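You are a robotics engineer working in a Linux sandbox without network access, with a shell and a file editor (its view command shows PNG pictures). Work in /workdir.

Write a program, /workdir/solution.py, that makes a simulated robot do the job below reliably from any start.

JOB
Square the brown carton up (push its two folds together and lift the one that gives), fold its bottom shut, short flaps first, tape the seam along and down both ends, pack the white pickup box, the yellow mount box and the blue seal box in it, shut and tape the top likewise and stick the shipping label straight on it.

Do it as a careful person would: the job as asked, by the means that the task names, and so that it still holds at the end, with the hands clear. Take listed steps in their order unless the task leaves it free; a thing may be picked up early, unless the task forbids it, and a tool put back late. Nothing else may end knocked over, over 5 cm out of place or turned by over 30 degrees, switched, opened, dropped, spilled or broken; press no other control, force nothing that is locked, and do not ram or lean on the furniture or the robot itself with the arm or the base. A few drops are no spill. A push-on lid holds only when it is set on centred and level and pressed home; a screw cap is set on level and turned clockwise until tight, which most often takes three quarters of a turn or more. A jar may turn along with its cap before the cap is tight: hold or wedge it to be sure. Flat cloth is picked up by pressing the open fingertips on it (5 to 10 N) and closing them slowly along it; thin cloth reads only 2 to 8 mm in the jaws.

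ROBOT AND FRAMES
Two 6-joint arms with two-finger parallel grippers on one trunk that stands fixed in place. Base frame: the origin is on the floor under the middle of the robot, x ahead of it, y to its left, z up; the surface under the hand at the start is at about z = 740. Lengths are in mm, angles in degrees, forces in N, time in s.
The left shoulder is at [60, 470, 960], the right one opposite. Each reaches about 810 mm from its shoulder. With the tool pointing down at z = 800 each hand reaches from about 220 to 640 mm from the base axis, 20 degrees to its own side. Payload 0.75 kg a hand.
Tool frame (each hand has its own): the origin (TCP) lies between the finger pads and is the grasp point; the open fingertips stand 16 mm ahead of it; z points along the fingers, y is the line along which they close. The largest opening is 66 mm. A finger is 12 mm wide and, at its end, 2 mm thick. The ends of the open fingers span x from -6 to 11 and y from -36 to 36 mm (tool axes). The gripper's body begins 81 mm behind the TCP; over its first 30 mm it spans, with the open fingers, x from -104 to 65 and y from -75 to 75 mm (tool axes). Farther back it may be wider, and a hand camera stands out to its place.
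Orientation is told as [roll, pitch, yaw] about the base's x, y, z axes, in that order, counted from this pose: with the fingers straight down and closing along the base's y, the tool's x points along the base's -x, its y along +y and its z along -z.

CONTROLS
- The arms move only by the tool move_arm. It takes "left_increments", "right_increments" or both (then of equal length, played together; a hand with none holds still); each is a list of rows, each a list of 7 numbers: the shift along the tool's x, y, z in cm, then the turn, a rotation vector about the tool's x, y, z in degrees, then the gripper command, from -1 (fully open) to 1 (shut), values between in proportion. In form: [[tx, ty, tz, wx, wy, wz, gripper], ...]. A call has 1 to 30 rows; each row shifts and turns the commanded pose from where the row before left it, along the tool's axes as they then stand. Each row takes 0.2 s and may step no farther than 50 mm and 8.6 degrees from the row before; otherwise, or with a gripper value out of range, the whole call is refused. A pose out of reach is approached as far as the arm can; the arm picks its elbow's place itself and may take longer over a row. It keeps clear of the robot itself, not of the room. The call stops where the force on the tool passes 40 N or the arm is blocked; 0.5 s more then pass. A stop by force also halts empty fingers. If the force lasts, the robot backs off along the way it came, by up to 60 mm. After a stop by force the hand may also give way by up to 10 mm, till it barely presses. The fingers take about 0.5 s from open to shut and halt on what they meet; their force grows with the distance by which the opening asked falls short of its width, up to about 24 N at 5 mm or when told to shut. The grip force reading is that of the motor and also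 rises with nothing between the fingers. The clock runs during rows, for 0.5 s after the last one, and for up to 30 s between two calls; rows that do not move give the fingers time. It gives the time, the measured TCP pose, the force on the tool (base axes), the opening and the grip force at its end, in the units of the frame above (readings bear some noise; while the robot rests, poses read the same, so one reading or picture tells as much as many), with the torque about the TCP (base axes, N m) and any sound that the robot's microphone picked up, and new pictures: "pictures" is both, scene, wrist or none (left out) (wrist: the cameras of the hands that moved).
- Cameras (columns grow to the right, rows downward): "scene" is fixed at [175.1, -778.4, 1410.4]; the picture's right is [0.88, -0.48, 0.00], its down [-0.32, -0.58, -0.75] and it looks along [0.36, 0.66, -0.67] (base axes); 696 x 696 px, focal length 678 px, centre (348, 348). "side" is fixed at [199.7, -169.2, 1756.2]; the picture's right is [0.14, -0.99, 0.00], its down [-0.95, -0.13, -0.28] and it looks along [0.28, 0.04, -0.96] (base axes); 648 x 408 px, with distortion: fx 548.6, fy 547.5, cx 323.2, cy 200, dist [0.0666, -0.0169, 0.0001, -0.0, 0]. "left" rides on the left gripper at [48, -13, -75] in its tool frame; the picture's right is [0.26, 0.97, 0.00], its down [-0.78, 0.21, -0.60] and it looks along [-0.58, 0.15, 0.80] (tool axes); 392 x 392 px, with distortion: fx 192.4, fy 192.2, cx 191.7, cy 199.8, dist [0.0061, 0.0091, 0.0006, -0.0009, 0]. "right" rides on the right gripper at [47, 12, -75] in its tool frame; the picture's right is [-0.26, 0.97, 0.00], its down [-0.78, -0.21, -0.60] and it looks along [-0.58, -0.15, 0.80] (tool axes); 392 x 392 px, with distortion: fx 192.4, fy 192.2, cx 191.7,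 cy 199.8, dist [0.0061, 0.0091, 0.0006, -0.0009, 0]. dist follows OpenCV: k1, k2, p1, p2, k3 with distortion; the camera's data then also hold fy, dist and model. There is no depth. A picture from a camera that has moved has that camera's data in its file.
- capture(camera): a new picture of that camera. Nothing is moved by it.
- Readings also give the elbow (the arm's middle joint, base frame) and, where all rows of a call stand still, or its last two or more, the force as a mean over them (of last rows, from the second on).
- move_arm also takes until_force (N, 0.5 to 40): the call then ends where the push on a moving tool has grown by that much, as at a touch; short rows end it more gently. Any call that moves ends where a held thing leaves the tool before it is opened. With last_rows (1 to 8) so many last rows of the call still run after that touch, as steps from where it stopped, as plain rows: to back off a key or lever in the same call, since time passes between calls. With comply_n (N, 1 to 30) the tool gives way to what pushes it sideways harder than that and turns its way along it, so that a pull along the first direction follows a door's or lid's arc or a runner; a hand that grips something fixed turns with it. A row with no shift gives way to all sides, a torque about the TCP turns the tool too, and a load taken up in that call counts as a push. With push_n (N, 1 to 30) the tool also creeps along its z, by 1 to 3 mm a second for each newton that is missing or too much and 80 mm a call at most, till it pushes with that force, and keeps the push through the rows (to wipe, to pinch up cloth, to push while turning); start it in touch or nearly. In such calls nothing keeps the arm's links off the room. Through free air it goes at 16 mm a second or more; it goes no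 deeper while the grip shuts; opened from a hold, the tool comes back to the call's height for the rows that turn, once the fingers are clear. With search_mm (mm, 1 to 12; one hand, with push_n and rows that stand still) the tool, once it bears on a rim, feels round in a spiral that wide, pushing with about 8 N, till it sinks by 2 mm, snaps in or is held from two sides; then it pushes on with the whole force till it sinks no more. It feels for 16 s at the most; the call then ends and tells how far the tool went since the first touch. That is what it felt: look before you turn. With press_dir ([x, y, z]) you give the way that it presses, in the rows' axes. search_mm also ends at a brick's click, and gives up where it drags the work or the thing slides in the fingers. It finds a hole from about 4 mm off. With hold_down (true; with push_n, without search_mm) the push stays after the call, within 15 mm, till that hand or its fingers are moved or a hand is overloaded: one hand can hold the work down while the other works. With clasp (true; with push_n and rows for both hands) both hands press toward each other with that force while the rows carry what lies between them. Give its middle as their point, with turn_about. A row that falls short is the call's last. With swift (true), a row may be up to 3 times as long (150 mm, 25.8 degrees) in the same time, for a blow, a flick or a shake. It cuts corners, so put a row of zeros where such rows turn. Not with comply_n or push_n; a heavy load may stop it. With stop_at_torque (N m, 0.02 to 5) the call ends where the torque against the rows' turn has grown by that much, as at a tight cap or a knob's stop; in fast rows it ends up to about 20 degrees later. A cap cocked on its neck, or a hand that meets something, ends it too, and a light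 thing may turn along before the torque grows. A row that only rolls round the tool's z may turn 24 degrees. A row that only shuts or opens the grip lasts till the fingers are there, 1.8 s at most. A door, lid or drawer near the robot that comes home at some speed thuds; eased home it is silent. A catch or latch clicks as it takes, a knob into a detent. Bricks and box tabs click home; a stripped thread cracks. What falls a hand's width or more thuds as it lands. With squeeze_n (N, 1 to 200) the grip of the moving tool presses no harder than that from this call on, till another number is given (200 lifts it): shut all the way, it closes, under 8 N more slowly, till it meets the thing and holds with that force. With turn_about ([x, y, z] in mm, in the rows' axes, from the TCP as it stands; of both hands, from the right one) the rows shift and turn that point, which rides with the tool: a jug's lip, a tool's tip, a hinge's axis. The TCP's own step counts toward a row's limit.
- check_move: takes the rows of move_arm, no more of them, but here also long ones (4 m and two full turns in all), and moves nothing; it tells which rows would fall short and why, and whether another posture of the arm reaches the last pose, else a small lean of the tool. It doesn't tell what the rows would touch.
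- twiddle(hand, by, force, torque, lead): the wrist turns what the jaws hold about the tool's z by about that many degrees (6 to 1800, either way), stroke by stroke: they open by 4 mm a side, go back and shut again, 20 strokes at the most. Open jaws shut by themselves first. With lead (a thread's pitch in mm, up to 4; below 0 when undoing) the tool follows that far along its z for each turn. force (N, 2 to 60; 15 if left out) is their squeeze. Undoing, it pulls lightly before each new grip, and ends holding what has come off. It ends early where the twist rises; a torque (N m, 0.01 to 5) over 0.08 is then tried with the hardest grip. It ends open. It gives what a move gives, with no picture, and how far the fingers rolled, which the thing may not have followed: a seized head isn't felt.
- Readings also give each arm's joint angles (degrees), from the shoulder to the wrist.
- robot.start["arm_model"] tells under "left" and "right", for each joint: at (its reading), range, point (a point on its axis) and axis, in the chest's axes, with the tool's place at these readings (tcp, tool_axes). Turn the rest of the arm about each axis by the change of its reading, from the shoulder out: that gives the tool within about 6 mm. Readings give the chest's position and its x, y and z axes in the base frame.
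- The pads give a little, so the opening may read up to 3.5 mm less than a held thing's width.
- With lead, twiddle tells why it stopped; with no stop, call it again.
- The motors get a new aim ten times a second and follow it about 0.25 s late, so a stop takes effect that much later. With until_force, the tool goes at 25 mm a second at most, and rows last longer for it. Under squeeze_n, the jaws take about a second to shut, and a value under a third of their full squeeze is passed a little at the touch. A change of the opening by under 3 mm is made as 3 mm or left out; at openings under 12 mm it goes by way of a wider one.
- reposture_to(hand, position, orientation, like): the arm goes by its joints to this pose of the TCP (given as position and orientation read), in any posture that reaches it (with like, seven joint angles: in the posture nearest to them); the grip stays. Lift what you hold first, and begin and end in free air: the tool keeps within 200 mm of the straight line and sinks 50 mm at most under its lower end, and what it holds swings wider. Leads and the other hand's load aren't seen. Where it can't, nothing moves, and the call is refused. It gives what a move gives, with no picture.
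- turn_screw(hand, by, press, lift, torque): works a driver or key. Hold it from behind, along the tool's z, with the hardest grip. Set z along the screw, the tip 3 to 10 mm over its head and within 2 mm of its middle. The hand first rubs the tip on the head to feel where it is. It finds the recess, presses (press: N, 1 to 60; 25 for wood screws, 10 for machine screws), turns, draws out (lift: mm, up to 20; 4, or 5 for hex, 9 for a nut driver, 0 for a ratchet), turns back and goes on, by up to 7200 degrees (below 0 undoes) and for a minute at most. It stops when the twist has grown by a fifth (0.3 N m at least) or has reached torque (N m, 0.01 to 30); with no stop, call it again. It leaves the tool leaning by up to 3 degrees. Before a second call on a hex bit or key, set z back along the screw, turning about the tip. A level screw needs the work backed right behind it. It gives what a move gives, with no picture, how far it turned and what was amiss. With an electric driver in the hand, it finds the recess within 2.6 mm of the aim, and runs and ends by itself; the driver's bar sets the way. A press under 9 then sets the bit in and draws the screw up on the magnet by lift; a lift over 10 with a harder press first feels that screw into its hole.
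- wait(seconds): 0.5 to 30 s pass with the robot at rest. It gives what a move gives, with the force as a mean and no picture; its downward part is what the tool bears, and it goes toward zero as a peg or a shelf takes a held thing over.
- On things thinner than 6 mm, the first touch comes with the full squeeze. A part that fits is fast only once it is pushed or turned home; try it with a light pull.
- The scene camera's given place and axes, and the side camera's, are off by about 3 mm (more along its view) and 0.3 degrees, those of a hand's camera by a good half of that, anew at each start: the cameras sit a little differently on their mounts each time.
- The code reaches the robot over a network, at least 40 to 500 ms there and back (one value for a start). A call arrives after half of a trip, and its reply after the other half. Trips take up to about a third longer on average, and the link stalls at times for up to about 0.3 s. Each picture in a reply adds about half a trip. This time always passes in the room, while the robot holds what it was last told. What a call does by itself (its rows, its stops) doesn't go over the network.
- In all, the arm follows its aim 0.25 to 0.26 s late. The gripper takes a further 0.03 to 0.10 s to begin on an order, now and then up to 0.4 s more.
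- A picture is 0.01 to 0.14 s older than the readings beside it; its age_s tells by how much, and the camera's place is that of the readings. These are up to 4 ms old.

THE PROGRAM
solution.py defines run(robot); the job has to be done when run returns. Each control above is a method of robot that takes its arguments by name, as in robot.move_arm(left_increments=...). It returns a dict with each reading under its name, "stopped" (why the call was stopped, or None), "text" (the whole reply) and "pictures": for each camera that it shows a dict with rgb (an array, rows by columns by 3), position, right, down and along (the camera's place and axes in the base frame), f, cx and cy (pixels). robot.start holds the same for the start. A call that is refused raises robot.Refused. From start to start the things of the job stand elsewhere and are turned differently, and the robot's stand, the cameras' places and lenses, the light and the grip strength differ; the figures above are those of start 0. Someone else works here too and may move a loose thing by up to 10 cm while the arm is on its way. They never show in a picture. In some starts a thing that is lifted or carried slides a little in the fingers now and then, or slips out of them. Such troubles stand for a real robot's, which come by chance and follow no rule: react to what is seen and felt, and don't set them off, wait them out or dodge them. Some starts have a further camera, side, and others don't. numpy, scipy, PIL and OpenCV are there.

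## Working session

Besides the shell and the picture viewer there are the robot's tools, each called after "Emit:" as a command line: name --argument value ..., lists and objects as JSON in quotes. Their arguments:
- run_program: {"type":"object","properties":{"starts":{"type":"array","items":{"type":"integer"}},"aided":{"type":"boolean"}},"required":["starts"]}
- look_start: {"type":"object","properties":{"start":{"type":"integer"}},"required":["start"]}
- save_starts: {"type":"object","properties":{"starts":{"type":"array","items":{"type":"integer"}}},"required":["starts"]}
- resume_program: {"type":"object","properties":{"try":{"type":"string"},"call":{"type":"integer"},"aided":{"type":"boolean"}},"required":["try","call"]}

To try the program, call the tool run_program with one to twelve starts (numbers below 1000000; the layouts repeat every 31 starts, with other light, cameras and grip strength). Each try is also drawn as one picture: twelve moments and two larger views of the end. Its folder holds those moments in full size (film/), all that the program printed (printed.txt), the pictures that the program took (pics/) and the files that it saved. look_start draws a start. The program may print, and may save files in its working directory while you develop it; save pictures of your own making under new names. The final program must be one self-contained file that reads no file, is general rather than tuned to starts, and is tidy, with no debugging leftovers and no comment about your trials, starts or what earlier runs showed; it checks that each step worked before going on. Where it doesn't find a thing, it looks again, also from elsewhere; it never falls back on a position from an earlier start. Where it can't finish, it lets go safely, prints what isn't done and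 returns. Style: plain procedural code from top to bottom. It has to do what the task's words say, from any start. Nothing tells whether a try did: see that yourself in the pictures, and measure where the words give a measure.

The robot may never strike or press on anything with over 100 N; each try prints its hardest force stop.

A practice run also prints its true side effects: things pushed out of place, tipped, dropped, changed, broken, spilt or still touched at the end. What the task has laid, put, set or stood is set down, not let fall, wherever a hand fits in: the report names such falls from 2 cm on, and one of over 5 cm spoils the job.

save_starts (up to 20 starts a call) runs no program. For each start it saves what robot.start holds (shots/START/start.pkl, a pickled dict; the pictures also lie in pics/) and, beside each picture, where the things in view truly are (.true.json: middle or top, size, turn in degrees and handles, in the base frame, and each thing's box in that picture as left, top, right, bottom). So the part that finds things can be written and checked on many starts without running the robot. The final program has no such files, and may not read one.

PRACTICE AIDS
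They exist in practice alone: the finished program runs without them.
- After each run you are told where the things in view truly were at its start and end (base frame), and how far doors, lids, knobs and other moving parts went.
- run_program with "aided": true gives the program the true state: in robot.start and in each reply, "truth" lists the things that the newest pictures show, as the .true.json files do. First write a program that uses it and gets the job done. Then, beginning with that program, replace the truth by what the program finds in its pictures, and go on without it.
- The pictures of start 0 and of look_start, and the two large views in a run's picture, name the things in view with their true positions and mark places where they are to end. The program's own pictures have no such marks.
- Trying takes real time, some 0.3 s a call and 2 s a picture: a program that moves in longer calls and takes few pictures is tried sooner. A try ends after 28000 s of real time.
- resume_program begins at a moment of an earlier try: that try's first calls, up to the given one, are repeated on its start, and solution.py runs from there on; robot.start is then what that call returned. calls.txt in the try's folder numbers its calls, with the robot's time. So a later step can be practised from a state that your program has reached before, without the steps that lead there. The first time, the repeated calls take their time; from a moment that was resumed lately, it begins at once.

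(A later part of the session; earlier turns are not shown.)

```bash
cd /workdir/dev; cat p/5_erect.py; cat h.py
```

```text
# ---------------------------------------------------------------- erecting the carton

ACROSS = -90.0  # the carton's yaw when its long walls face the robot


def carton_views(sides):
    carton, views = things[CARTON], []
    middle = carton.frame[:3, 3]
    for side in sides:
        tilt = 15 if carton.skew < 15 else 45
        views.append(look_at(side, middle, tilt, bearing(middle - SHOULDER[side]), 290))
        if OTHER[side] in sides:
            rest(side)
    return views


def fit_carton(views, starts, slack=1.0):
    """Fits the carton's place, its skew and its bent flaps to the views, beginning at each x, y, yaw and skew."""
    carton = things[CARTON]
    bent = [flap for flap, angle in carton.flaps.items() if angle < 75]

    def shape(values):
        solids = carton_shape(values[3], {**carton.flaps, **dict(zip(bent, values[4:]))})
        return placed(carton_frame(values[:3], carton.upright, solids), solids)

    spread = np.array([15, 15, 5, 3 if carton.upright else 8] + [6] * len(bent))
    reaches = (14 * slack, 8, 4, 2.5)
    values, support, in_sight = max((fit_shape(views, brown, shape, [*start, *map(carton.flaps.get, bent)], spread,
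                                               reaches=reaches) for start in starts), key=lambda result: result[1])
    note(CARTON, values, support, in_sight)
    if support < 0.6 or in_sight < 60:
        return False
    carton.skew = max(values[3], FLAT)
    carton.flaps.update(zip(bent, values[4:]))
    set_carton(values[:3])
    return True


def measure_carton(skews=()):
    """Finds the carton anew with both hands' cameras; skews are those that it may have besides the last one."""
    carton, views = things[CARTON], []
    place, skews = place_of(carton.frame), (carton.skew, *skews)
    for more in (lambda: carton_views(sorted(SIDES, key=lambda side: np.abs(joints_aimed(side) - REST).max(), reverse=True)),
                 second_survey):
        views += more()
        if fit_carton(views, [(*place, skew) for skew in skews]):
            return
        shifts = product((-70, 0, 70), (-70, 0, 70), (0,))
        if fit_carton(views, [(*place + shift, skew) for shift in shifts for skew in skews], 2.5):
            return
    raise Trouble("the carton is not as expected")


def pressing_flat(place, sides, lead):
    """Open fingertips on the flat carton; the hands stand side by side when it has turned by `lead` more."""
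    frame, spacing = on_table(*place) @ pose(orientation=rz(lead)), 98 * (len(sides) - 1)
    return {side: eased(side, frame @ leaning((SIGN[side] * spacing, -spacing / 4, 3.4 * CARD), 0, 90 + 20 * SIGN[side]))
            for side in sides}


def drag(start, end, sides, lead):
    """Slides the flat carton over the table under the pressing fingertips."""
    stage = pressing_flat(start, sides, lead)
    jaws(sides, OPEN)
    bring({side: over(side, tool, 45) for side, tool in stage.items()})
    go(raised(stage, 12), step=12)
    lags = {side: (tool_aimed(side)[:3, 3] - tool_now(side)[:3, 3]) * (1, 1, 0) for side in sides}
    count = int(max(norm((end - start)[:2]) / 25, abs(end[2] - start[2]) / 10)) + 1
    for share in (0, *shares(count), 1, 1):
        stage = pressing_flat(start + (end - start) * share, sides, lead)
        move({side: pushing(side, shifted(stage[side], lags[side]), -5.5 * Z) for side in sides}, step=9)
        for side in sides:
            lag = lags[side] + 0.7 * (apply(stage[side], TIP) - apply(tool_now(side), TIP)) * (1, 1, 0)
            lags[side] = lag / max(1, norm(lag) / 45)
    move({side: pushing(side, tool_now(side), -4 * Z) for side in sides}, step=12)
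    move({side: over(side, tool_now(side), 50) for side in sides}, step=15)
    set_carton(end)


def next_drag(start, goal, but=()):
    """The stroke that takes the flat carton nearest to its goal, of those that have room."""
    solids, edges, choice = obstacles([CARTON, "table", "stand", *but]), wire(FLAT_SHAPE[::3] + FLAT_SHAPE[1::3], 40), []
    turn = np.clip(goal[2] - start[2], -35, 35)
    for along, sideways, turning, sides in product((1, 0.5, 0), (1, 0.5, 0), (1, 0.5, 0), (SIDES, [RIGHT], [LEFT])):
        end = start + np.array([along, sideways, 0]) * (goal - start) + (0, 0, turning * turn)
        if (len(sides) == 2 or not turning) and norm((end - start) * (1, 1, 4)) > 8:
            choice.append((norm((goal - end) * (1, 1, 4)) + 20 * (len(sides) == 1), end, sides))
    for _, end, sides in sorted(choice, key=lambda entry: entry[0]):
        places, lead = np.linspace(start, end, 4), ACROSS - (start[2] + end[2]) / 2
        stages = [pressing_flat(place, sides, lead) for place in places]
        if (max(abs(tool[2, 2] + 1) for stage in stages for tool in stage.values()) < 1 - cos(12)
                and min(gap(apply(on_table(*place), edges), solids) for place in places[1:]) > 3
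                and room_for(stages, [CARTON, "table", *but]) > 10):
            return end, sides, lead
    raise Trouble("the flat carton cannot be slid into place")


def slide_into_place():
    for _ in range(9):
        measure_carton()
        start = place_of(things[CARTON].frame)
        start[2] = ACROSS + wrap(start[2] - ACROSS)
        if (np.abs(world.flat_place - start) < (12, 15, 5)).all():
            return
        drag(start, *next_drag(start, world.flat_place))
    raise Trouble("the flat carton does not follow the fingers")


def left_fold(place, skew):
    """The frame on the table under the fold at the left end of the front wall."""
    return on_table(*place) @ pose(-(LONG + SHORT * cos(skew)) / 2 * X)


def at_left_fold(fold, x, z):
    return fold @ leaning((x - 3, 0, z), 50, 0, 90, at=TIP - 2 * Y)


def at_right_fold(fold, x, z):
    return fold @ leaning((x + 8.5, -world.dodge, z), 46, 180 - world.dodge, at=TIP_EDGE)


def push_folds_together(force):
    """Squeezes the flat carton between its two folds, lifts the right one and swings it up, sliding it to the middle."""
    fold, width = left_fold(place_of(things[CARTON].frame), FLAT), LONG + SHORT
    slide, floor = np.clip(fold[1, 3] - 85, 0, 120), dict.fromkeys(SIDES, 0)

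    def apart_by(out, z):
        return {LEFT: at_left_fold(fold, -out, z), RIGHT: at_right_fold(fold, width + out, z)}

    def squeeze(x, z, push, press=0, slid=0):
        """Gives the distance between the fingertips that this leads to."""
        left = at_left_fold(fold, slid, floor[LEFT] + 5 * (slid > 0))
        right = at_right_fold(fold, x + slid, floor[RIGHT] + z)
        move({LEFT: pushing(LEFT, left, push * fold[:3, 0] + (2 * fold[:3, 0] if slid > 0 else -2.5 * Z)),
              RIGHT: pushing(RIGHT, right, -push * fold[:3, 0] - press * Z)}, step=6)
        tips = [apply(inverse(fold) @ tool_now(side), TIP) for side in SIDES]
        note("squeeze", push, *tips)
        return norm(tips[1] - tips[0])

    def swing_up(skew, push):
        return squeeze(LONG + SHORT * cos(skew), SHORT * sin(skew) - 8, push, slid=slide * max(skew - 45, 0) / 52)

    jaws(SIDES, 0)
    bring(apart_by(15, 70))
    go(apart_by(10, 12))
    stage = apart_by(7, 0)
    move({side: pushing(side, stage[side], -6 * Z) for side in SIDES}, step=4)
    floor = {side: tool_now(side)[2, 3] - stage[side][2, 3] for side in SIDES}
    note("floor", *floor.values())
    for push in (force, force + 3):
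        span = [squeeze(width + 2 * out, 0, part * push, 2.5, -out) for out, part in ((7, 0), (0, 0.25), (0, 0.6), (0, 1))][-1]
        squeeze(width, 5, push)
        squeeze(width, 15, push)
        given = span - [swing_up(skew, part * push) for skew, part in ((14, 0.75), (22, 0.5), (32, 0.3))][-1]
        if given > 5:
            break
        squeeze(width, 10, 8)
    if 5 < given < 24:
        for skew, push in ((45, 4), (48, 4), (60, 3), (75, 2), (88, 2), (97, 2)):
            swing_up(skew, push)
        move(*({RIGHT: at_right_fold(fold, slide + LONG + out, z)} for out, z in ((15, 150), (45, 165), (60, 200))), step=6)
        things[CARTON].skew = 38.0
        set_carton(place_of(fold @ pose((slide + (LONG + SHORT * cos(38)) / 2) * X)))
    else:
        move({side: tool_now(side) for side in SIDES}, step=6)
        withdraw([RIGHT], 70 * Z + 20 * fold[:3, 0])
    withdraw([LEFT], 22 * Z - 20 * fold[:3, 0])
    withdraw([LEFT], 95 * Z - 50 * fold[:3, 0])


def overbend():
    """Swings the walls well past square, so that they spring back to square."""
    carton = things[CARTON]
    fold, start = left_fold(place_of(carton.frame), carton.skew), min(carton.skew, 85)

    def fork(skew, tilt=18, inward=58, lift=0, push=0, press=0):
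        corner = np.array([LONG + 6 + SHORT * cos(skew) - inward, 0, 2 * CARD + SHORT * sin(skew) + lift])
        tool = fold @ leaning(corner, tilt, 180, 90, at=np.array([0, OPEN / 2 + 1, TIP[2]]))
        return {RIGHT: pushing(RIGHT, eased(RIGHT, tool), -push * fold[:3, 0] - press * Z)}

    jaws([LEFT], 0)
    jaws([RIGHT], OPEN)
    bring({LEFT: at_left_fold(fold, -35, 40), **fork(start, 32, 35, 60)})
    go({LEFT: at_left_fold(fold, -12, 10)})
    move({LEFT: pushing(LEFT, at_left_fold(fold, -4, 2), 2 * fold[:3, 0])}, step=5)
    move(fork(start, 32, 35, 8), step=8)
    move(*(fork(skew, 32, 50, 5, 3) for skew in np.linspace(start + 2, 90, 6)), step=8)
    move(fork(92, push=3, press=7), step=8)
    move({LEFT: at_left_fold(fold, -30, 15)}, {LEFT: at_left_fold(fold, -150, 200)}, step=20)
    rest(LEFT)
    move(*(fork(skew, tilt, 58 - (skew - 90) / 5, push=2, press=6) for skew, tilt in ((110, 18), (125, 15), (139, 11))), step=8)
    note("overbent", apply(inverse(fold) @ tool_now(RIGHT), TIP))
    move(*(fork(skew, tilt, 50, lift) for skew, tilt, lift in ((135, 14, 12), (120, 24, 16), (100, 30, 20), (80, 30, 25))), step=8)
    withdraw([RIGHT], 90 * Z + 50 * fold[:3, 0])
    carton.skew = 85.0
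    set_carton(place_of(fold @ pose((LONG + SHORT * cos(85)) / 2 * X)))


def square_up():
    carton = things[CARTON]
    for force in (22, 22, 23, 24, 24, 24):
        if carton.skew < 15:
            slide_into_place()
            push_folds_together(force)
        else:
            overbend()
        measure_carton(skews=(FLAT, 20, 55, 75))
        if carton.skew > 64:
            return
    raise Trouble("the carton does not stay square")


def stand_up():
    """Takes the lying carton by the short flaps of its open end, pulls it square and stands it on its far end."""
    carton = things[CARTON]
    start = carton.frame
    end = carton_frame((*world.spot, ACROSS), True, carton.solids)
    edge = np.array([0, end[2, 3] - TABLE, -SHORT / 2 - CARD])

    def pinch(frame, tilt=45, back=0, skew=91):
        wall = np.array([cos(skew), 0, sin(skew)])
        way = sin(tilt) * Y - cos(tilt) * wall
        middle = OPEN_END * (HINGE["left"] + FLAP - 15) * Y - 5 * wall - back * way
        return {side: frame @ aimed(middle + SIGN[side] * (LONG / 2 * X + CARD / 2 * np.cross(Y, wall)), way,
                                    np.cross(wall, Y), PAD) for side in SIDES}

    def tipped(angle):
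        return end @ turned(rx(angle), edge)

    def carried(share):
        frame = blend(start, tipped(25), share)
        frame = shifted(frame, (TABLE - apply(frame, edge)[2] + min(15, 60 * share)) * Z)
        return pinch(frame, skew=np.interp(share, (0, 0.5), (carton.skew, 91)))

    jaws(SIDES, 36)
    bring(raised(pinch(start, 45, 75, carton.skew), 50))
    move(pinch(start, 45, 75, carton.skew))
    go(pinch(start, 45, 35, carton.skew))
    go(pinch(start, 45, 0, carton.skew), step=12)
    jaws(SIDES, 0, 10)
    note("pinched", arms[LEFT].opening, arms[RIGHT].opening)
    if not all(0.8 < arms[side].opening < 8 for side in SIDES):
        raise Trouble("a short flap is not between the fingers")
    move(*map(carried, shares(12)), step=20, turn=8)
    move(pinch(tipped(25)), step=8)
    jaws(SIDES, 0, 3)
    move(*(raised(pinch(tipped(angle), 70 - angle), -5) for angle in (16, 8, 0)), step=8, pause=2)
    jaws(SIDES, 33)
    move({side: eased(side, shifted(tool, (-10, 0, 45)), 2) for side, tool in pinch(end, 85).items()})
    carton.upright, carton.skew = True, 89.0
    set_carton(place_of(end))
    measure_carton()
# dev harness: taps the robot, logs, keeps views and truth, checkpoints
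import os; os.environ['OMP_NUM_THREADS']=os.environ['OPENBLAS_NUM_THREADS']='1'
import sys,os,pickle,time,traceback,copy,glob,numpy as np,cv2
cv2.setNumThreads(1)
sys.path.insert(0,'/workdir/dev')
import prog as P, lay
from scipy.spatial.transform import Rotation as Rot
np.set_printoptions(suppress=True,precision=0,linewidth=250)
D=dict(calls=0,truth={},first={},views=[],log=[],clock=0.,tag='',last={},scene=set())
def fmt(x):
    if isinstance(x,(float,np.floating)): return '%.2f'%x if abs(x)<1.5 else '%.0f'%x
    if isinstance(x,(np.ndarray,tuple,list)): return '['+' '.join('%.0f'%v if not isinstance(v,str) else v for v in np.ravel(x))+']'
    return str(x)
def log(*a):
    with open('log.txt','a') as f: f.write('%d %.0f '%(D['calls'],D['clock'])+' '.join(map(fmt,a))+'\n')
P.say=lambda t:log('SAY',t)
class Tap:
    def __init__(s,r): s.r=r; s.start=r.start; s.Refused=r.Refused; s.see(r.start)
    def see(s,r):
        D['clock']=r.get('clock',D['clock'])
        if r.get('truth') and (r.get('pictures') or not D['last']):
            D['last']={t['name']:t for t in r['truth']}; D['truth'].update(D['last'])
            if D['tag'] in('','find_things'):
                for k,t in D['last'].items(): D['first'].setdefault(k,t)
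    def __getattr__(s,n):
        def f(**k):
            r=getattr(s.r,n)(**k); D['calls']+=1; s.see(r)
            D['log'].append((D['calls'],n,D['tag'],{a:b for a,b in r.items() if a not in('pictures','text','truth')},{s:a.sent.copy() for s,a in P.arms.items()}))
            if r.get('stopped'): log('STOP',r['stopped'][:100])
            if r.get('heard') and 'rip' not in str(r['heard']): log('heard',str(r['heard'])[:60])
            return r
        return f
def true_carton(t=None):
    t=t or D['last']; X,Y,Z=np.eye(3); th=next((t['brown carton %s wall'%n]['now'] for n in('left','right') if 'brown carton %s wall'%n in t),87)
    e=np.array([P.cos(th),0,P.sin(th)]); n=np.array([-e[2],0,e[0]]); A=[];B=[]
    for k,m in {'front':-75*e-1.75*Z,'back':75*e+1.75*Z,'left':-110*X+1.75*n,'right':110*X-1.75*n}.items():
        w=t.get('brown carton' if k=='front' else f'brown carton {k} wall')
        if w: A.append(m); B.append(w['centre'])
        for end,s in(('bottom',-1),('top',1)):
            w=t.get(f'brown carton {k} {end} flap')
            if w and 'pivot' in w: A.append(m+s*Y*P.HINGE[k]); B.append(w['pivot'])
    if len(A)<3: return None,th
    A=np.array(A);B=np.array(B,float); R=Rot.align_vectors(B-B.mean(0),A-A.mean(0))[0].as_matrix(); return P.pose(B.mean(0)-R@A.mean(0),R),th
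def carton_text():
    K,th=true_carton(); t=D['last']
    return 'true '+(fmt(P.place_of(K))+' z%.0f'%K[2,3] if K is not None else '')+' sk%.0f '%th+' '.join(n[13]+n.split()[3][0].upper()+'%.0f'%v['now'] for n,v in sorted(t.items(),key=lambda x:x[0].split()[::-1]) if 'flap' in n and 'now' in v and abs(v['now'])>1.5)
def scene(tag=''):
    p=P.world.robot.capture(camera='scene')['pictures']['scene']; cv2.imwrite('s%04d_%s.jpg'%(D['calls'],tag.replace(' ','_')),p['rgb'][...,::-1]); log('scene',tag,carton_text())
def note(*a):
    x=()
    if a[0]==P.CARTON: x=(carton_text(),)
    elif a[0] in lay.NAMES:
        F=lay.frame(D['truth'],a[0])
        if F is not None:
            e=a[1]-P.place_of(F); e[2]=P.wrap(e[2],360 if a[0]==P.GUN else 90 if 'blue' in a[0] else 180); x=('err',e)
    log(*a,*x)
    if a[0] in D['scene']: scene(a[0])
P.note=note
_snap=P.snapshot
def snapshot(side,*a,**k):
    v=_snap(side,*a,**k); w=P.SimpleNamespace(**{k:x for k,x in vars(v).items() if k not in('colour','red','green','blue','hidden')})
    w.truth=D['last']; w.tag=D['tag']; w.call=D['calls']; w.hold=getattr(P.arms[side],'hold',None); w.carton=copy.deepcopy(P.things.get(P.CARTON)); D['views'].append(w); return v
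P.snapshot=snapshot
def state(): return dict(arms=P.arms,things=P.things,mounting=P.mounting,world={k:v for k,v in vars(P.world).items() if k!='robot'},calls=D['calls'],truth=D['truth'],first=D['first'])
def wrapf(name):
    f=getattr(P,name)
    def g(*a,**k):
        old,D['tag']=D['tag'],name; log('>>',name,*[x for x in a if isinstance(x,str)]); pickle.dump(state(),open('ck%d.pkl'%D['calls'],'wb'))
        try: return f(*a,**k)
        finally: D['tag']=old
    setattr(P,name,g); P.STEPS[:]=[(s[0],g if s[1] is f else s[1],*s[2:]) for s in P.STEPS]
for n in 'find_things make_room pick put drag push_folds_together overbend stand_up swing fold_short_flaps start_back_flap shut_long_flaps run_tape tip_over spread_long_flaps pack stick_label put_gun_back recover search'.split():
    if hasattr(P,n): wrapf(n)
def restore(robot,run,call):
    d=pickle.load(open(glob.glob(f'/workdir/runs/{run}*')[0]+f'/ck{call}.pkl','rb'))
    P.arms.update(d['arms']); P.things.update(d['things']); P.mounting.update(d['mounting']); vars(P.world).update(d['world']); P.world.robot=robot
    D.update(calls=call,truth=d['truth'],first=d['first'],tag='resumed')
def steps(a,b=None):
    for s in P.STEPS[a:b]: s[1]()
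def guard(f):
    def run(robot):
        t=time.time(); r=Tap(robot)
        try: f(r)
        except Exception as e:
            tb=traceback.extract_tb(sys.exc_info()[2]); log('ERROR',str([(x.name,x.lineno) for x in tb[1:] if x.name!='g']),repr(e))
            try: scene('error')
            except Exception: pass
        log('end, real %.0f s, cpu %.0f'%(time.time()-t,time.process_time())); pickle.dump(dict(state(),views=D['views'],log=D['log']),open('data.pkl','wb'))
    return run
```

```bash
cd /workdir/dev; cat p/6_flaps.py p/7_tape.py
```

```text
# ---------------------------------------------------------------- turning the carton and shutting its flaps

SLANTED = -135.0  # the carton's yaw for taping
FRONT, BACK = ("front", OPEN_END), ("back", OPEN_END)
SHORT_FLAPS = ("left", OPEN_END), ("right", OPEN_END)


def seam_frame(frame=None):
    """The frame on the open end of the standing carton, level with the hinges; x runs along the seam to the left."""
    return (things[CARTON].frame if frame is None else frame) @ pose(OPEN_END * HINGE["front"] * Y, rx(90) @ rz(180))


def bend(flaps):
    things[CARTON].flaps.update(flaps)
    set_carton()


def clasp(frame, lean, out=0, push=0):
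    """Open fingertips on both end walls; the frame is between them, with x towards the left hand."""
    stage, at = {}, TIP - 6 * min(lean / 15, 1) * X
    for side in SIDES:
        way = SIGN[side]
        tool = frame @ aimed(-way * (LONG / 2 + CARD + out) * X, way * cos(lean) * X - sin(lean) * Z, way * Y, at)
        stage[side] = pushing(side, tool, way * push * frame[:3, 0], at) if push else tool
    return stage


def swing(goal):
    """Slides the standing carton between both hands to the goal's yaw, and as near to its x and y as that allows."""
    carton = things[CARTON]
    start, height = place_of(carton.frame), carton.frame[2, 3] - TABLE
    start[2] = goal[2] + wrap(start[2] - goal[2])
    first, last = (np.array([cos(yaw), sin(yaw), 0]) for yaw in (start[2], goal[2]))
    before, after = np.linalg.lstsq(np.column_stack([first, last])[:2], (goal - start)[:2], rcond=0.2)[0]
    places = start + np.cumsum([0 * Z, before * first, (goal - start)[2] * Z, after * last], axis=0)
    frames = [on_table(*place) @ pose((height + 12) * Z, rz(180)) for place in places]
    push = 4 + 2 * len(world.packed)
    jaws(SIDES, OPEN)
    bring({side: over(side, tool, 60) for side, tool in clasp(frames[0], 62, 30).items()})
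    go(clasp(frames[0], 62, 30), clasp(frames[0], 62, 12), step=15)
    move(clasp(frames[0], 62), clasp(frames[0], 62, push=push), step=6)
    move(*(clasp(blend(a, b, share), 62, push=push) for a, b in zip(frames, frames[1:])
           for share in shares(int(apart(a, b, 15, 5)) + 1)), step=15, pause=2)
    move(clasp(frames[-1], 62), clasp(frames[-1], 62, 25), step=8)
    move({side: over(side, tool, 70) for side, tool in clasp(frames[-1], 62, 30).items()})
    set_carton(places[-1])
    measure_carton()


def turn_to(yaw, spot=None):
    goal = np.array([*(world.spot if spot is None else spot), yaw])
    for _ in range(3):
        miss = wrap(goal - place_of(things[CARTON].frame))
        if abs(miss[2]) < 6 and abs(miss[:2] @ (cos(yaw), sin(yaw))) < 18:
            return
        swing(goal)
    raise Trouble("the carton does not follow the hands")


def on_short_flap(angle, y, reach=50, off=0):
    """A point on the outside of the left short flap, in the seam's frame."""
    return apply(pose((LONG / 2, y, -CARD), ry(-angle)), (4.5 + off, 0, reach))


def on_long_flap(way, x, angle, reach, off=0):
    """A point on the outside of the front (way 1) or back flap, in the seam's frame, and the flap's inward normal."""
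    flap = pose((x, way * SHORT / 2, 0), rx(way * angle))
    return apply(flap, (0, way * (4.5 + off), reach)), -way * flap[:3, 1]


def straddle(point, tilt, roll=0, press=0):
    """The front fingertips are at the point, mirrored for the right hand; rolling raises the other fingers."""
    stage, seam = {}, seam_frame()
    for side in SIDES:
        way = SIGN[side]
        orientation = axes((way * sin(tilt), 0, -cos(tilt)), -way * Y) @ rz(-way * roll)
        finger = np.array([0, -way * (arms[side].jaws / 2 + 1), TIP[2]])
        stage[side] = pushing(side, seam @ pose(point * (-way, 1, 1) - orientation @ finger, orientation), -press * Z, finger)
    return stage


def fold_short_flaps():
    """Folds both short flaps in, beyond level; they spring half way back."""
    def centred(angle, off=0):
        return straddle(on_short_flap(angle, OPEN / 2 + 1, 58 if angle < 25 else 55, off), max(84 - angle, 45))

    start = min(things[CARTON].flaps.get(flap, 0) for flap in SHORT_FLAPS)
    if start < 40:
        jaws(SIDES, OPEN)
        bring(centred(start, 40))
        go(centred(start, 12), step=20)
        move(*map(centred, np.linspace(start, 110, 23)), step=8)
        move(*map(centred, (90, 60, 40)), raised(centred(40), 50))
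        bend(dict.fromkeys(SHORT_FLAPS, 52.0))
        measure_carton()


def start_back_flap():
    """Bends the back flap over the short ones, far enough for it to keep them down.

    It jams against short flaps that stand up. So one finger of each hand keeps a short flap down,
    while the hand rolls about that finger and the other one shuts on the back flap.
    """
    def on_short(angle, roll=0, press=0, y=-23):
        return straddle(on_short_flap(angle, y, 30), 54, roll, press)

    wide = -23 + FLAP * sin(min(things[CARTON].flaps.get(BACK, 0), 0))
    jaws(SIDES, OPEN)
    bring(raised(on_short(30, y=wide), 70))
    go(raised(on_short(30, y=wide), 5), on_short(30), step=15)
    move(*(on_short(angle, 0, (angle - 30) / 6) for angle in range(40, 91, 10)), step=8)
    move(*(on_short(92, roll, 13) for roll in range(10, 71, 10)), step=10, turn=2.6)
    note("rolled", *(apply(inverse(seam_frame()) @ tool_now(side), TIP) for side in SIDES))
    for opening, press in ((56, 13), (46, 13), (36, 13), (28, 13), (22, 13), (40, 10), (OPEN, 5)):
        for arm in arms.values():
            arm.jaws = opening
        move(on_short(92, 70, press))
        if opening == 22:
            note("back flap", *(apply(inverse(seam_frame()) @ tool_now(side), TIP) for side in SIDES))
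    stage = on_short(85, 70)
    move(stage, *({side: tool @ pose(-back * Z) for side, tool in stage.items()} for back in (20, 70)), step=12)
    bend({**dict.fromkeys(SHORT_FLAPS, 85.0), BACK: 32.0})
    measure_carton()


def pinch_front_flap():
    """Takes the upright front flap with the left hand, and gives that hand's pose in the seam's frame."""
    seam, angle = seam_frame(), things[CARTON].flaps.get(FRONT, 0)
    hold = pose(SHORT / 2 * Y, rx(angle)) @ aimed(np.array([-35, CARD / 2, 55]), (-0.1, -0.1, -1), -Y, PAD)
    jaws([LEFT], 46)
    travel(LEFT, eased(LEFT, seam @ hold @ pose(-55 * Z), 4))
    go({LEFT: eased(LEFT, seam @ hold @ pose(-35 * Z), 4)})
    move({LEFT: seam @ hold}, step=12)
    jaws([LEFT], 0, 15)
    if not 0.8 < arms[LEFT].opening < 8:
        raise Trouble("the front flap is not between the fingers")
    return hold


def fork_at(seam, point, towards=55, tilt=45, finger=0):
    return seam @ leaning(np.array(point, float), tilt, towards, at=TIP_EDGE + finger * Y)


def shut_long_flaps():
    """Turns the carton for taping and folds its long flaps; the right hand stays on them."""
    carton = things[CARTON]
    pinched = carton.flaps.get(FRONT, 0) < 20
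    if world.packed or not pinched:
        turn_to(SLANTED)
    rest(RIGHT)
    if pinched:
        hold, start = pinch_front_flap(), seam_frame()
        if not world.packed:
            set_carton((*world.spot, SLANTED))
            move(*({LEFT: shifted(blend(start, seam_frame(), share) @ hold, 6 * Z)} for share in np.linspace(0, 1, 10)),
                 {LEFT: shifted(seam_frame() @ hold, -4 * Z)}, turn=4, step=12)
        set_carton(place_of(tool_now(LEFT) @ inverse(hold) @ pose(orientation=rz(180))))
    seam = seam_frame()

    def back_flap(angle, off=0, push=0, brace=0):
        point, inward = on_long_flap(-1, 25, angle, 55, off)
        return {RIGHT: pushing(RIGHT, fork_at(seam, point, finger=OPEN / 2), seam[:3, :3] @ (push * inward + brace * Y))}

    def front_flap(angle, off=0, push=0, reach=64):
        point, inward = on_long_flap(1, -15, angle, reach, off)
        return {LEFT: pushing(LEFT, seam @ leaning(point, 52, -90, at=TIP[2] * Z), push * seam[:3, :3] @ inward)}

    start = carton.flaps[BACK] - 2
    jaws([RIGHT], OPEN)
    travel(RIGHT, over(RIGHT, back_flap(start, 25)[RIGHT], 35))
    go(back_flap(start, 15))
    move(*(back_flap(angle, push=min(6, (angle - start) / 5)) for angle in np.linspace(start, 85, 7)),
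         back_flap(90, push=17), step=10, turn=3)
    note("back flap down", apply(inverse(seam) @ tool_now(RIGHT), TIP), apply(inverse(seam) @ back_flap(90)[RIGHT], TIP))
    if not near(back_flap(90), 18):
        raise Trouble("the back flap does not go down")
    bend({BACK: 90.0})
    start = carton.flaps.get(FRONT, 0)
    if pinched:
        jaws([LEFT], 33)
        withdraw([LEFT], -50 * tool_aimed(LEFT)[:3, 2])
    jaws([LEFT], 0)
    travel(LEFT, over(LEFT, front_flap(start, 25)[LEFT], 40))
    go(front_flap(start, 10), step=15)
    move(*({**front_flap(angle, push=6), **back_flap(90, push=17, brace=6 * cos(angle))}
           for angle in np.linspace(start, 60, 6)[1:]), step=7, turn=3)
    move({**front_flap(75, push=6, reach=58), **back_flap(90, push=13)},
         {**front_flap(90, push=12, reach=52), **back_flap(90, push=13)}, step=8, turn=3)
    bend({FRONT: 90.0})
    heights = [apply(inverse(seam) @ tool_now(side), TIP) for side in SIDES]
    note("long flaps", *heights)
    if max(height[2] for height in heights) > 20:
        raise Trouble("the long flaps do not go down")
    move({RIGHT: fork_at(seam, (55, -39, 8))}, {RIGHT: fork_at(seam, (55, 0, 8))},
         {RIGHT: pushing(RIGHT, fork_at(seam, (55, 0, CARD)), -14 * Z)}, step=8)
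    move({LEFT: seam @ leaning(np.array([-25, 90, 60]), 52, -90)})
    note("held", apply(inverse(seam) @ tool_now(RIGHT), TIP_EDGE))


# ---------------------------------------------------------------- taping

def gun_at(seam, point, lean):
    """The gun with its roller at this point of the seam's frame, and its handle leading by `lean`."""
    orientation = np.column_stack([-Z, -X, Y]) @ rz(lean)
    return seam @ pose(point - orientation @ ROLLER, orientation)


def run_tape():
    """Rolls the gun up the near end, along the seam and down the far end, and cuts the tape off there."""
    seam, arm = seam_frame(), arms[LEFT]
    lag, sounds = np.zeros(3), []

    def aim(point, lean, force=(0, 0, 0)):
        tool = gun_at(seam, point + lag, lean) @ inverse(arm.hold)
        return pushing(LEFT, tool, seam[:3, :3] @ force, apply(arm.hold, ROLLER))

    def roll(point, lean=0, force=(0, 0, 0), free=(1, 1, 1), until=None, step=10):
        """Steers the roller to the point; what it falls short in the free directions is added to the next aims."""
        for _ in range(5):
            sounds.append(move({LEFT: aim(point, lean, force)}, step=step, turn=4))
            reached = apply(inverse(seam) @ tool_now(LEFT) @ arm.hold, ROLLER)
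            lag[:] += 0.8 * np.clip(point - reached, -15, 15) * free
            note("roller", point, reached, lag, sounds[-1])
            if until is None or until(*reached):
                return reached
        raise Trouble("the roller does not follow the carton")

    on_wall, on_top = (0, 1, 1), (1, 1, 0)
    # The gun droops between the pads; pushing its roller against the front wall sets it to a known slant.
    arm.hold = gun_hold(33)
    travel(LEFT, aim((-50, 185, -30), 0))
    roll((-50, 175, -45), until=lambda x, y, z: abs(z + 45) < 5)
    roll((-50, 107, -45), until=lambda x, y, z: y < 109, step=6)
    roll((-110, 125, -45))
    roll((-160, 115, -40))
    roll((-160, 0, -30), step=15)
    roll((-140, 0, -52), until=lambda x, y, z: abs(y) < 3 and abs(z + 52) < 5, step=15)
    near = roll((-125.5, 0, -52), 0, 5 * X, on_wall)[0]
    roll((near, 0, -30), 0, 5 * X, on_wall)
    roll((near, 0, -8), 0, 5 * X, on_wall, lambda x, y, z: z > -14)
    roll((near, 0, 16), 0, 1.5 * X, on_wall, lambda x, y, z: z > 12 or x > near + 12, step=6)
    roll((near + 24, 0, 18), free=on_top, until=lambda x, y, z: x > near + 18, step=6)
    lag[2] = 0
    top = roll((near + 30, 0, 15.5), 0, X - 12 * Z, on_top, lambda x, y, z: x > near + 22)[2]
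    withdraw([RIGHT], 50 * Z)
    withdraw([RIGHT], seam[:3, :3] @ (-90, -110, 30))
    for along, lean in ((90, 20), (150, 40), (205, 55)):
        roll((near + along, 0, top), lean, 2 * X - 12 * Z, (0.5, 0.5, 0))
    move({RIGHT: fork_at(seam, (-50, -10, 50), 20, 40)})
    go({RIGHT: fork_at(seam, (-50, -10, 20), 20, 40)})
    move({RIGHT: pushing(RIGHT, fork_at(seam, (-50, -10, CARD), 20, 40), -18 * Z)}, step=8)
    far = near + LONG + 2 * (CARD + ROLLER_RADIUS)
    roll((far - 18, 0, top), 65, 2 * X - 8 * Z, on_top, lambda x, y, z: x > far - 26)
    roll((far + 3, 0, top - 8), 65, X, until=lambda x, y, z: x > far - 3 and z < top - 4, step=6)
    lag[0] = 0
    roll((far, 0, top - 25), 65, -2 * X, on_wall, lambda x, y, z: z < top - 18, step=6)
    roll((far, 0, top - 45), 65, -5 * X, on_wall)
    roll((far, 0, top - 67), 65, -5 * X, on_wall, lambda x, y, z: z < top - 62)
    roll((far, 0, top - 67), 35, -5 * X, on_wall)
    roll((far + 35, 0, top - 67), 35)
    roll((far + 60, 0, top + 30), 35, step=20)
    withdraw([RIGHT], 70 * Z)
    arm.hold = gun_hold()
    if not any("rip" in sound for sound in sounds):
        raise Trouble("no tape came off the roll")


def shut_and_tape():
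    if things[CARTON].flaps.get(BACK, 0) < 26:
        turn_to(ACROSS)
        fold_short_flaps()
        start_back_flap()
    shut_long_flaps()
    pick(GUN, LEFT)
    run_tape()
    put(LEFT, arms[LEFT].origin)
    bend(dict.fromkeys(SHORT_FLAPS, 90.0))
    measure_carton()
```

```bash
cd /workdir/dev; cat p/8_pack.py p/9_run.py; cat l; cat crop.py; ls
```

```text
# ---------------------------------------------------------------- turning the carton over and packing it

# Each box's place in the seam's frame.
SLOTS = {"white box": (-44, 29), "yellow box": (-50, -29), "blue box": (55, 0)}


def tip_over():
    """Rolls the carton between both hands onto its side, with its open flaps towards the robot."""
    carton = things[CARTON]
    turn_to(ACROSS)
    start = carton.frame @ pose(orientation=rx(90) @ rz(180))
    lifted = pose((world.spot[0] + 10, start[1, 3], TABLE + 185), rz(90))
    end = pose((world.spot[0] + 45, start[1, 3], TABLE + SHORT / 2 + CARD), rz(90) @ rx(90))

    def hands(frame, out=0, push=0):
        return clasp(frame @ pose((0, 35, -8), rx(18)), 0, out, push)

    jaws(SIDES, 46)
    bring(raised(hands(start, 35), 90))
    go(hands(start, 30), hands(start, 10), step=15)
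    move(hands(start), hands(start, push=11), step=4.5)
    move(hands(lifted, push=11), step=10)
    move(*(hands(lifted @ pose(orientation=rx(angle)), push=11) for angle in range(6, 91, 6)), step=15, turn=8)
    move(hands(shifted(end, 25 * Z), push=11), step=15)
    move(hands(end, push=11), step=6)
    move(hands(end), hands(end, 25), step=6)
    move(raised(hands(end, 40), 110))
    carton.upright, carton.skew = False, 180 - carton.skew
    carton.flaps = {(wall, FAR_END): 90.0 for wall in HINGE}
    set_carton((*end[:2, 3], ACROSS))
    measure_carton()


def spread_long_flaps():
    """Bends the long flaps outwards, to make room for the hand."""
    seam = seam_frame()

    def inside(angle, off=0, push=0):
        stage = {}
        for side in SIDES:
            way = SIGN[side]
            point, inward = on_long_flap(way, 0, -angle, 58, -7.5 - off)
            tool = seam @ aimed(point, (way * sin(37), way * 0.1, -cos(37)), -way * Y)
            stage[side] = pushing(side, tool, -push * seam[:3, :3] @ inward)
        return stage

    jaws(SIDES, 0)
    bring(raised(inside(0, 18), 60))
    go(inside(0, 18), step=15)
    move(inside(0), *(inside(angle, push=min(7, angle / 2)) for angle in range(8, 41, 8)), step=7)
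    move(inside(20), inside(0, 12), step=10)
    move(raised(inside(0, 12), 70))
    bend({FRONT: -16.0, BACK: -16.0})
    measure_carton()


def pack(name):
    """Stands a box in its slot; the hand leans towards the carton's middle."""
    thing, (x, y) = things[name], SLOTS[name]
    side = side_of(thing.frame[:2, 3])
    rest(OTHER[side])
    pick(name, side)
    arm, seam = arms[side], seam_frame()
    orientation = axes((np.sign(x) * sin(8) * (name != "white box"), np.sign(y) * sin(15), -1), -np.sign(x) * Y)
    box = pose(orientation=orientation) @ arm.hold
    low, high = corners(placed(box, thing.solids))[0].min(0), corners(placed(box, thing.solids))[0].max(0)
    floor = -2 * HINGE["front"] + CARD
    tool = seam @ pose((x - (low[0] + high[0]) / 2, y - (low[1] + high[1]) / 2, floor - low[2]), orientation)
    travel(side, over(side, tool, 200))
    go({side: over(side, tool, 95)}, step=20)
    go({side: shifted(tool, 35 * Z)}, step=10)
    move({side: shifted(tool, 5 * Z)}, step=8)
    note("packed", apply(inverse(tool), tool_now(side)[:3, 3]))
    let_go(side, arm.opening + 10)
    thing.frame = None
    world.packed.append(name)
    move({side: shifted(tool, 30 * Z)}, step=8)
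    move({side: over(side, tool, 95)}, {side: over(side, tool, 200)}, step=20)


def pack_boxes():
    turn_to(ACROSS)
    if things[CARTON].flaps.get(FRONT, 0) > -6:
        spread_long_flaps()
    for name in SLOTS:
        if name not in world.packed:
            pack(name)
    measure_carton()


# ---------------------------------------------------------------- the label

def stick_label():
    """Peels the label off its feeder with the right hand, lays it on the carton and presses it on with the left."""
    turn_to(ACROSS)
    rest(LEFT)
    inspect(FEEDER, RIGHT)
    feeder, top = things[FEEDER].frame @ pose(75 * Z), seam_frame() @ pose(CARD * Z)

    def holding(frame, x, z, tilt=35):
        return {RIGHT: frame @ aimed(np.array([x, 0, z]), (cos(tilt), 0, -sin(tilt)), Z, PAD)}

    def dab(x, z, press=0):
        return {LEFT: pushing(LEFT, top @ leaning(np.array([x, 0, z]), 20, 225, -45), -press * Z)}

    jaws([RIGHT], 33)
    tilt = max(range(30, 52, 3), key=lambda tilt: min(room_for([holding(feeder, -72, 12, tilt)]), 16) - tilt / 10)
    travel(RIGHT, holding(feeder, -78, 30, tilt)[RIGHT])
    go(holding(feeder, -72, 12, tilt), step=10)
    go(holding(feeder, -49, 0, tilt), step=8)
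    jaws([RIGHT], 0)
    move(holding(feeder, -55, 12, tilt), holding(feeder, -72, 35, tilt), holding(feeder, -72, 90, tilt), step=6)
    arms[RIGHT].load = wire([cuboid((-35, -60, 16), (42, 0, 110))], 20)
    travel(RIGHT, holding(top, -60, 125)[RIGHT])
    arms[RIGHT].load = None
    go(holding(top, -19, 90), step=15)
    for x, z in ((-19, 70), (-30, 52), (-42, 30), (-49, 8)):
        go(holding(top, x, z), step=6)
    jaws([LEFT], 43)
    travel(LEFT, dab(40, 50)[LEFT])
    go(dab(40, 12))
    move(dab(40, 0, 6), step=5)
    jaws([RIGHT], 8)
    move(holding(top, -62, 10), holding(top, -85, 18), step=5)
    move(holding(top, -170, 100), step=20)
    move(dab(40, 25))
    for x in (0, -25, -48):
        go(dab(x, 15))
        move(dab(x, 0, 6), step=5)
        move(dab(x, 20))
    move(dab(60, 100))


# ---------------------------------------------------------------- the job

def work_zones():
    """The room that the carton and the hands need while it stands."""
    return placed(on_table(*world.spot, 0), [*disc((0, 0), 160, 0, 300, 4), cuboid((-90, -260, 30), (110, 260, 300))])


def squaring_zones(start, place):
    """The room that the flat carton needs on its way, and the hands at its folds."""
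    flat = [cuboid((-195, -136, 0), (195, 136, 300))]
    return ([zone for step in np.linspace(start, place, 6) for zone in placed(on_table(*step), flat)]
            + placed(on_table(*place), [cuboid((-330, -75, 0), (330, 95, 300))]))


def make_room():
    """Chooses where to work, and moves what is in the way there."""
    start = place_of(things[CARTON].frame)
    start[2] = ACROSS + wrap(start[2] - ACROSS)
    edge = 400 - inside_table((400, 0))
    x = max(edge + 85, 378)
    world.spot = np.array([x, SHOULDER[LEFT][1] - np.sqrt(565 ** 2 - (x - SHOULDER[LEFT][0]) ** 2)])
    movable, choice, least = [GUN, *BOXES], [], max(edge + 100, 405)
    for x, y, world.dodge in product(least + np.array([0, 15, 30]), range(-105, 31, 15), (0, 25)):
        place = np.array([x, y, ACROSS])
        fold = left_fold(place, FLAT)
        room = min(room_for([{RIGHT: at_right_fold(fold, LONG + SHORT + 15, 0)}], [CARTON, "table", *movable]),
                   gap(apply(on_table(*place), wire(FLAT_SHAPE, 40)), obstacles([CARTON, "table", *movable])) + 10)
        zones = squaring_zones(start, place) + work_zones()
        moves = sum(gap(apply(things[name].frame, wire(things[name].solids, 30)), zones) < 0 for name in movable)
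        cost = 20 * max(0, 22 - room) + 50 * moves + norm(place - start) / 4 + 1.5 * max(y + 95, 0) + x + 2 * world.dodge
        choice.append((cost, place, world.dodge))
    _, world.flat_place, world.dodge = min(choice, key=lambda entry: entry[0])
    note("plan", round(edge), world.spot, start, world.flat_place, world.dodge)
    clear(squaring_zones(start, world.flat_place) + work_zones())


def turn_over():
    if things[CARTON].upright:
        tip_over()
    stand_up()


def put_gun_back():
    gun, home = things[GUN], world.home_of_gun
    if gun.frame is None or apart(gun.frame, home, 20, 12) > 1:
        for shift in (0, 60, 120, 180, 240):
            spot = world.spot - (0, shift)
            frame = carton_frame((*spot, ACROSS), True, things[CARTON].solids) if shift else things[CARTON].frame
            if gap(apply(home, wire(gun.solids, 15)), placed(frame, things[CARTON].solids)) > 20:
                break
        if shift:
            turn_to(ACROSS, spot)
        rest(RIGHT)
        pick(GUN, LEFT)
        put(LEFT, home)


STEPS = [("find the things", find_things), ("make room", make_room), ("square the carton up", square_up),
         ("stand it bottom up", stand_up), ("shut and tape its bottom", shut_and_tape), ("turn it over", turn_over),
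         ("pack the boxes", pack_boxes), ("shut and tape its top", shut_and_tape), ("stick the label on", stick_label),
         ("put the tape gun back", put_gun_back), ("take the hands away", lambda: rest(*SIDES))]


def run(robot):
    wake(robot)
    for what, step in STEPS:
        step()
#!/bin/bash
# l RUN[_startN] [grep pattern] [tail]
for d in /workdir/runs/$1*; do echo "== $(basename $d)"; grep -E "${2:-.}" $d/log.txt | cut -c1-${W:-170} | tail -${3:-60}; done
# crop.py RUN call call ... : crops of the scene jpgs round the carton -> /tmp/a.png
import sys,glob,os
from PIL import Image
d=glob.glob(f'/workdir/runs/{sys.argv[1]}*')[0]; box=tuple(map(int,os.environ.get('B','250,100,650,500').split(',')))
ims=[Image.open(glob.glob(f'{d}/s{int(c):04d}*')[0]).crop(box) for c in sys.argv[2:]]; n=min(len(ims),3); s=int(os.environ.get('S',1200//max(n,2)))
w=Image.new('RGB',(s*n,s*((len(ims)+n-1)//n)))
for i,im in enumerate(ims): w.paste(im.resize((s,s),Image.LANCZOS),(s*(i%n),s*(i//n)))
w.save('/tmp/a.png')
__pycache__
base.py
build.sh
cal.pkl
cal1.pkl
cal1.py
cal2.py
cal3.py
col.py
crop.py
dall
dry.py
dryrun.py
ds.py
ed.py
fr.py
gun.py
h.py
kt.py
l
lay.py
layouts.pkl
mock.py
mont.py
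mv.py
p
prog.py
t_cal.py
t_col.py
t_find.py
t_gun.py
t_model.py
t_model2.py
top.py
tp.py
undef.py
vis.py
```

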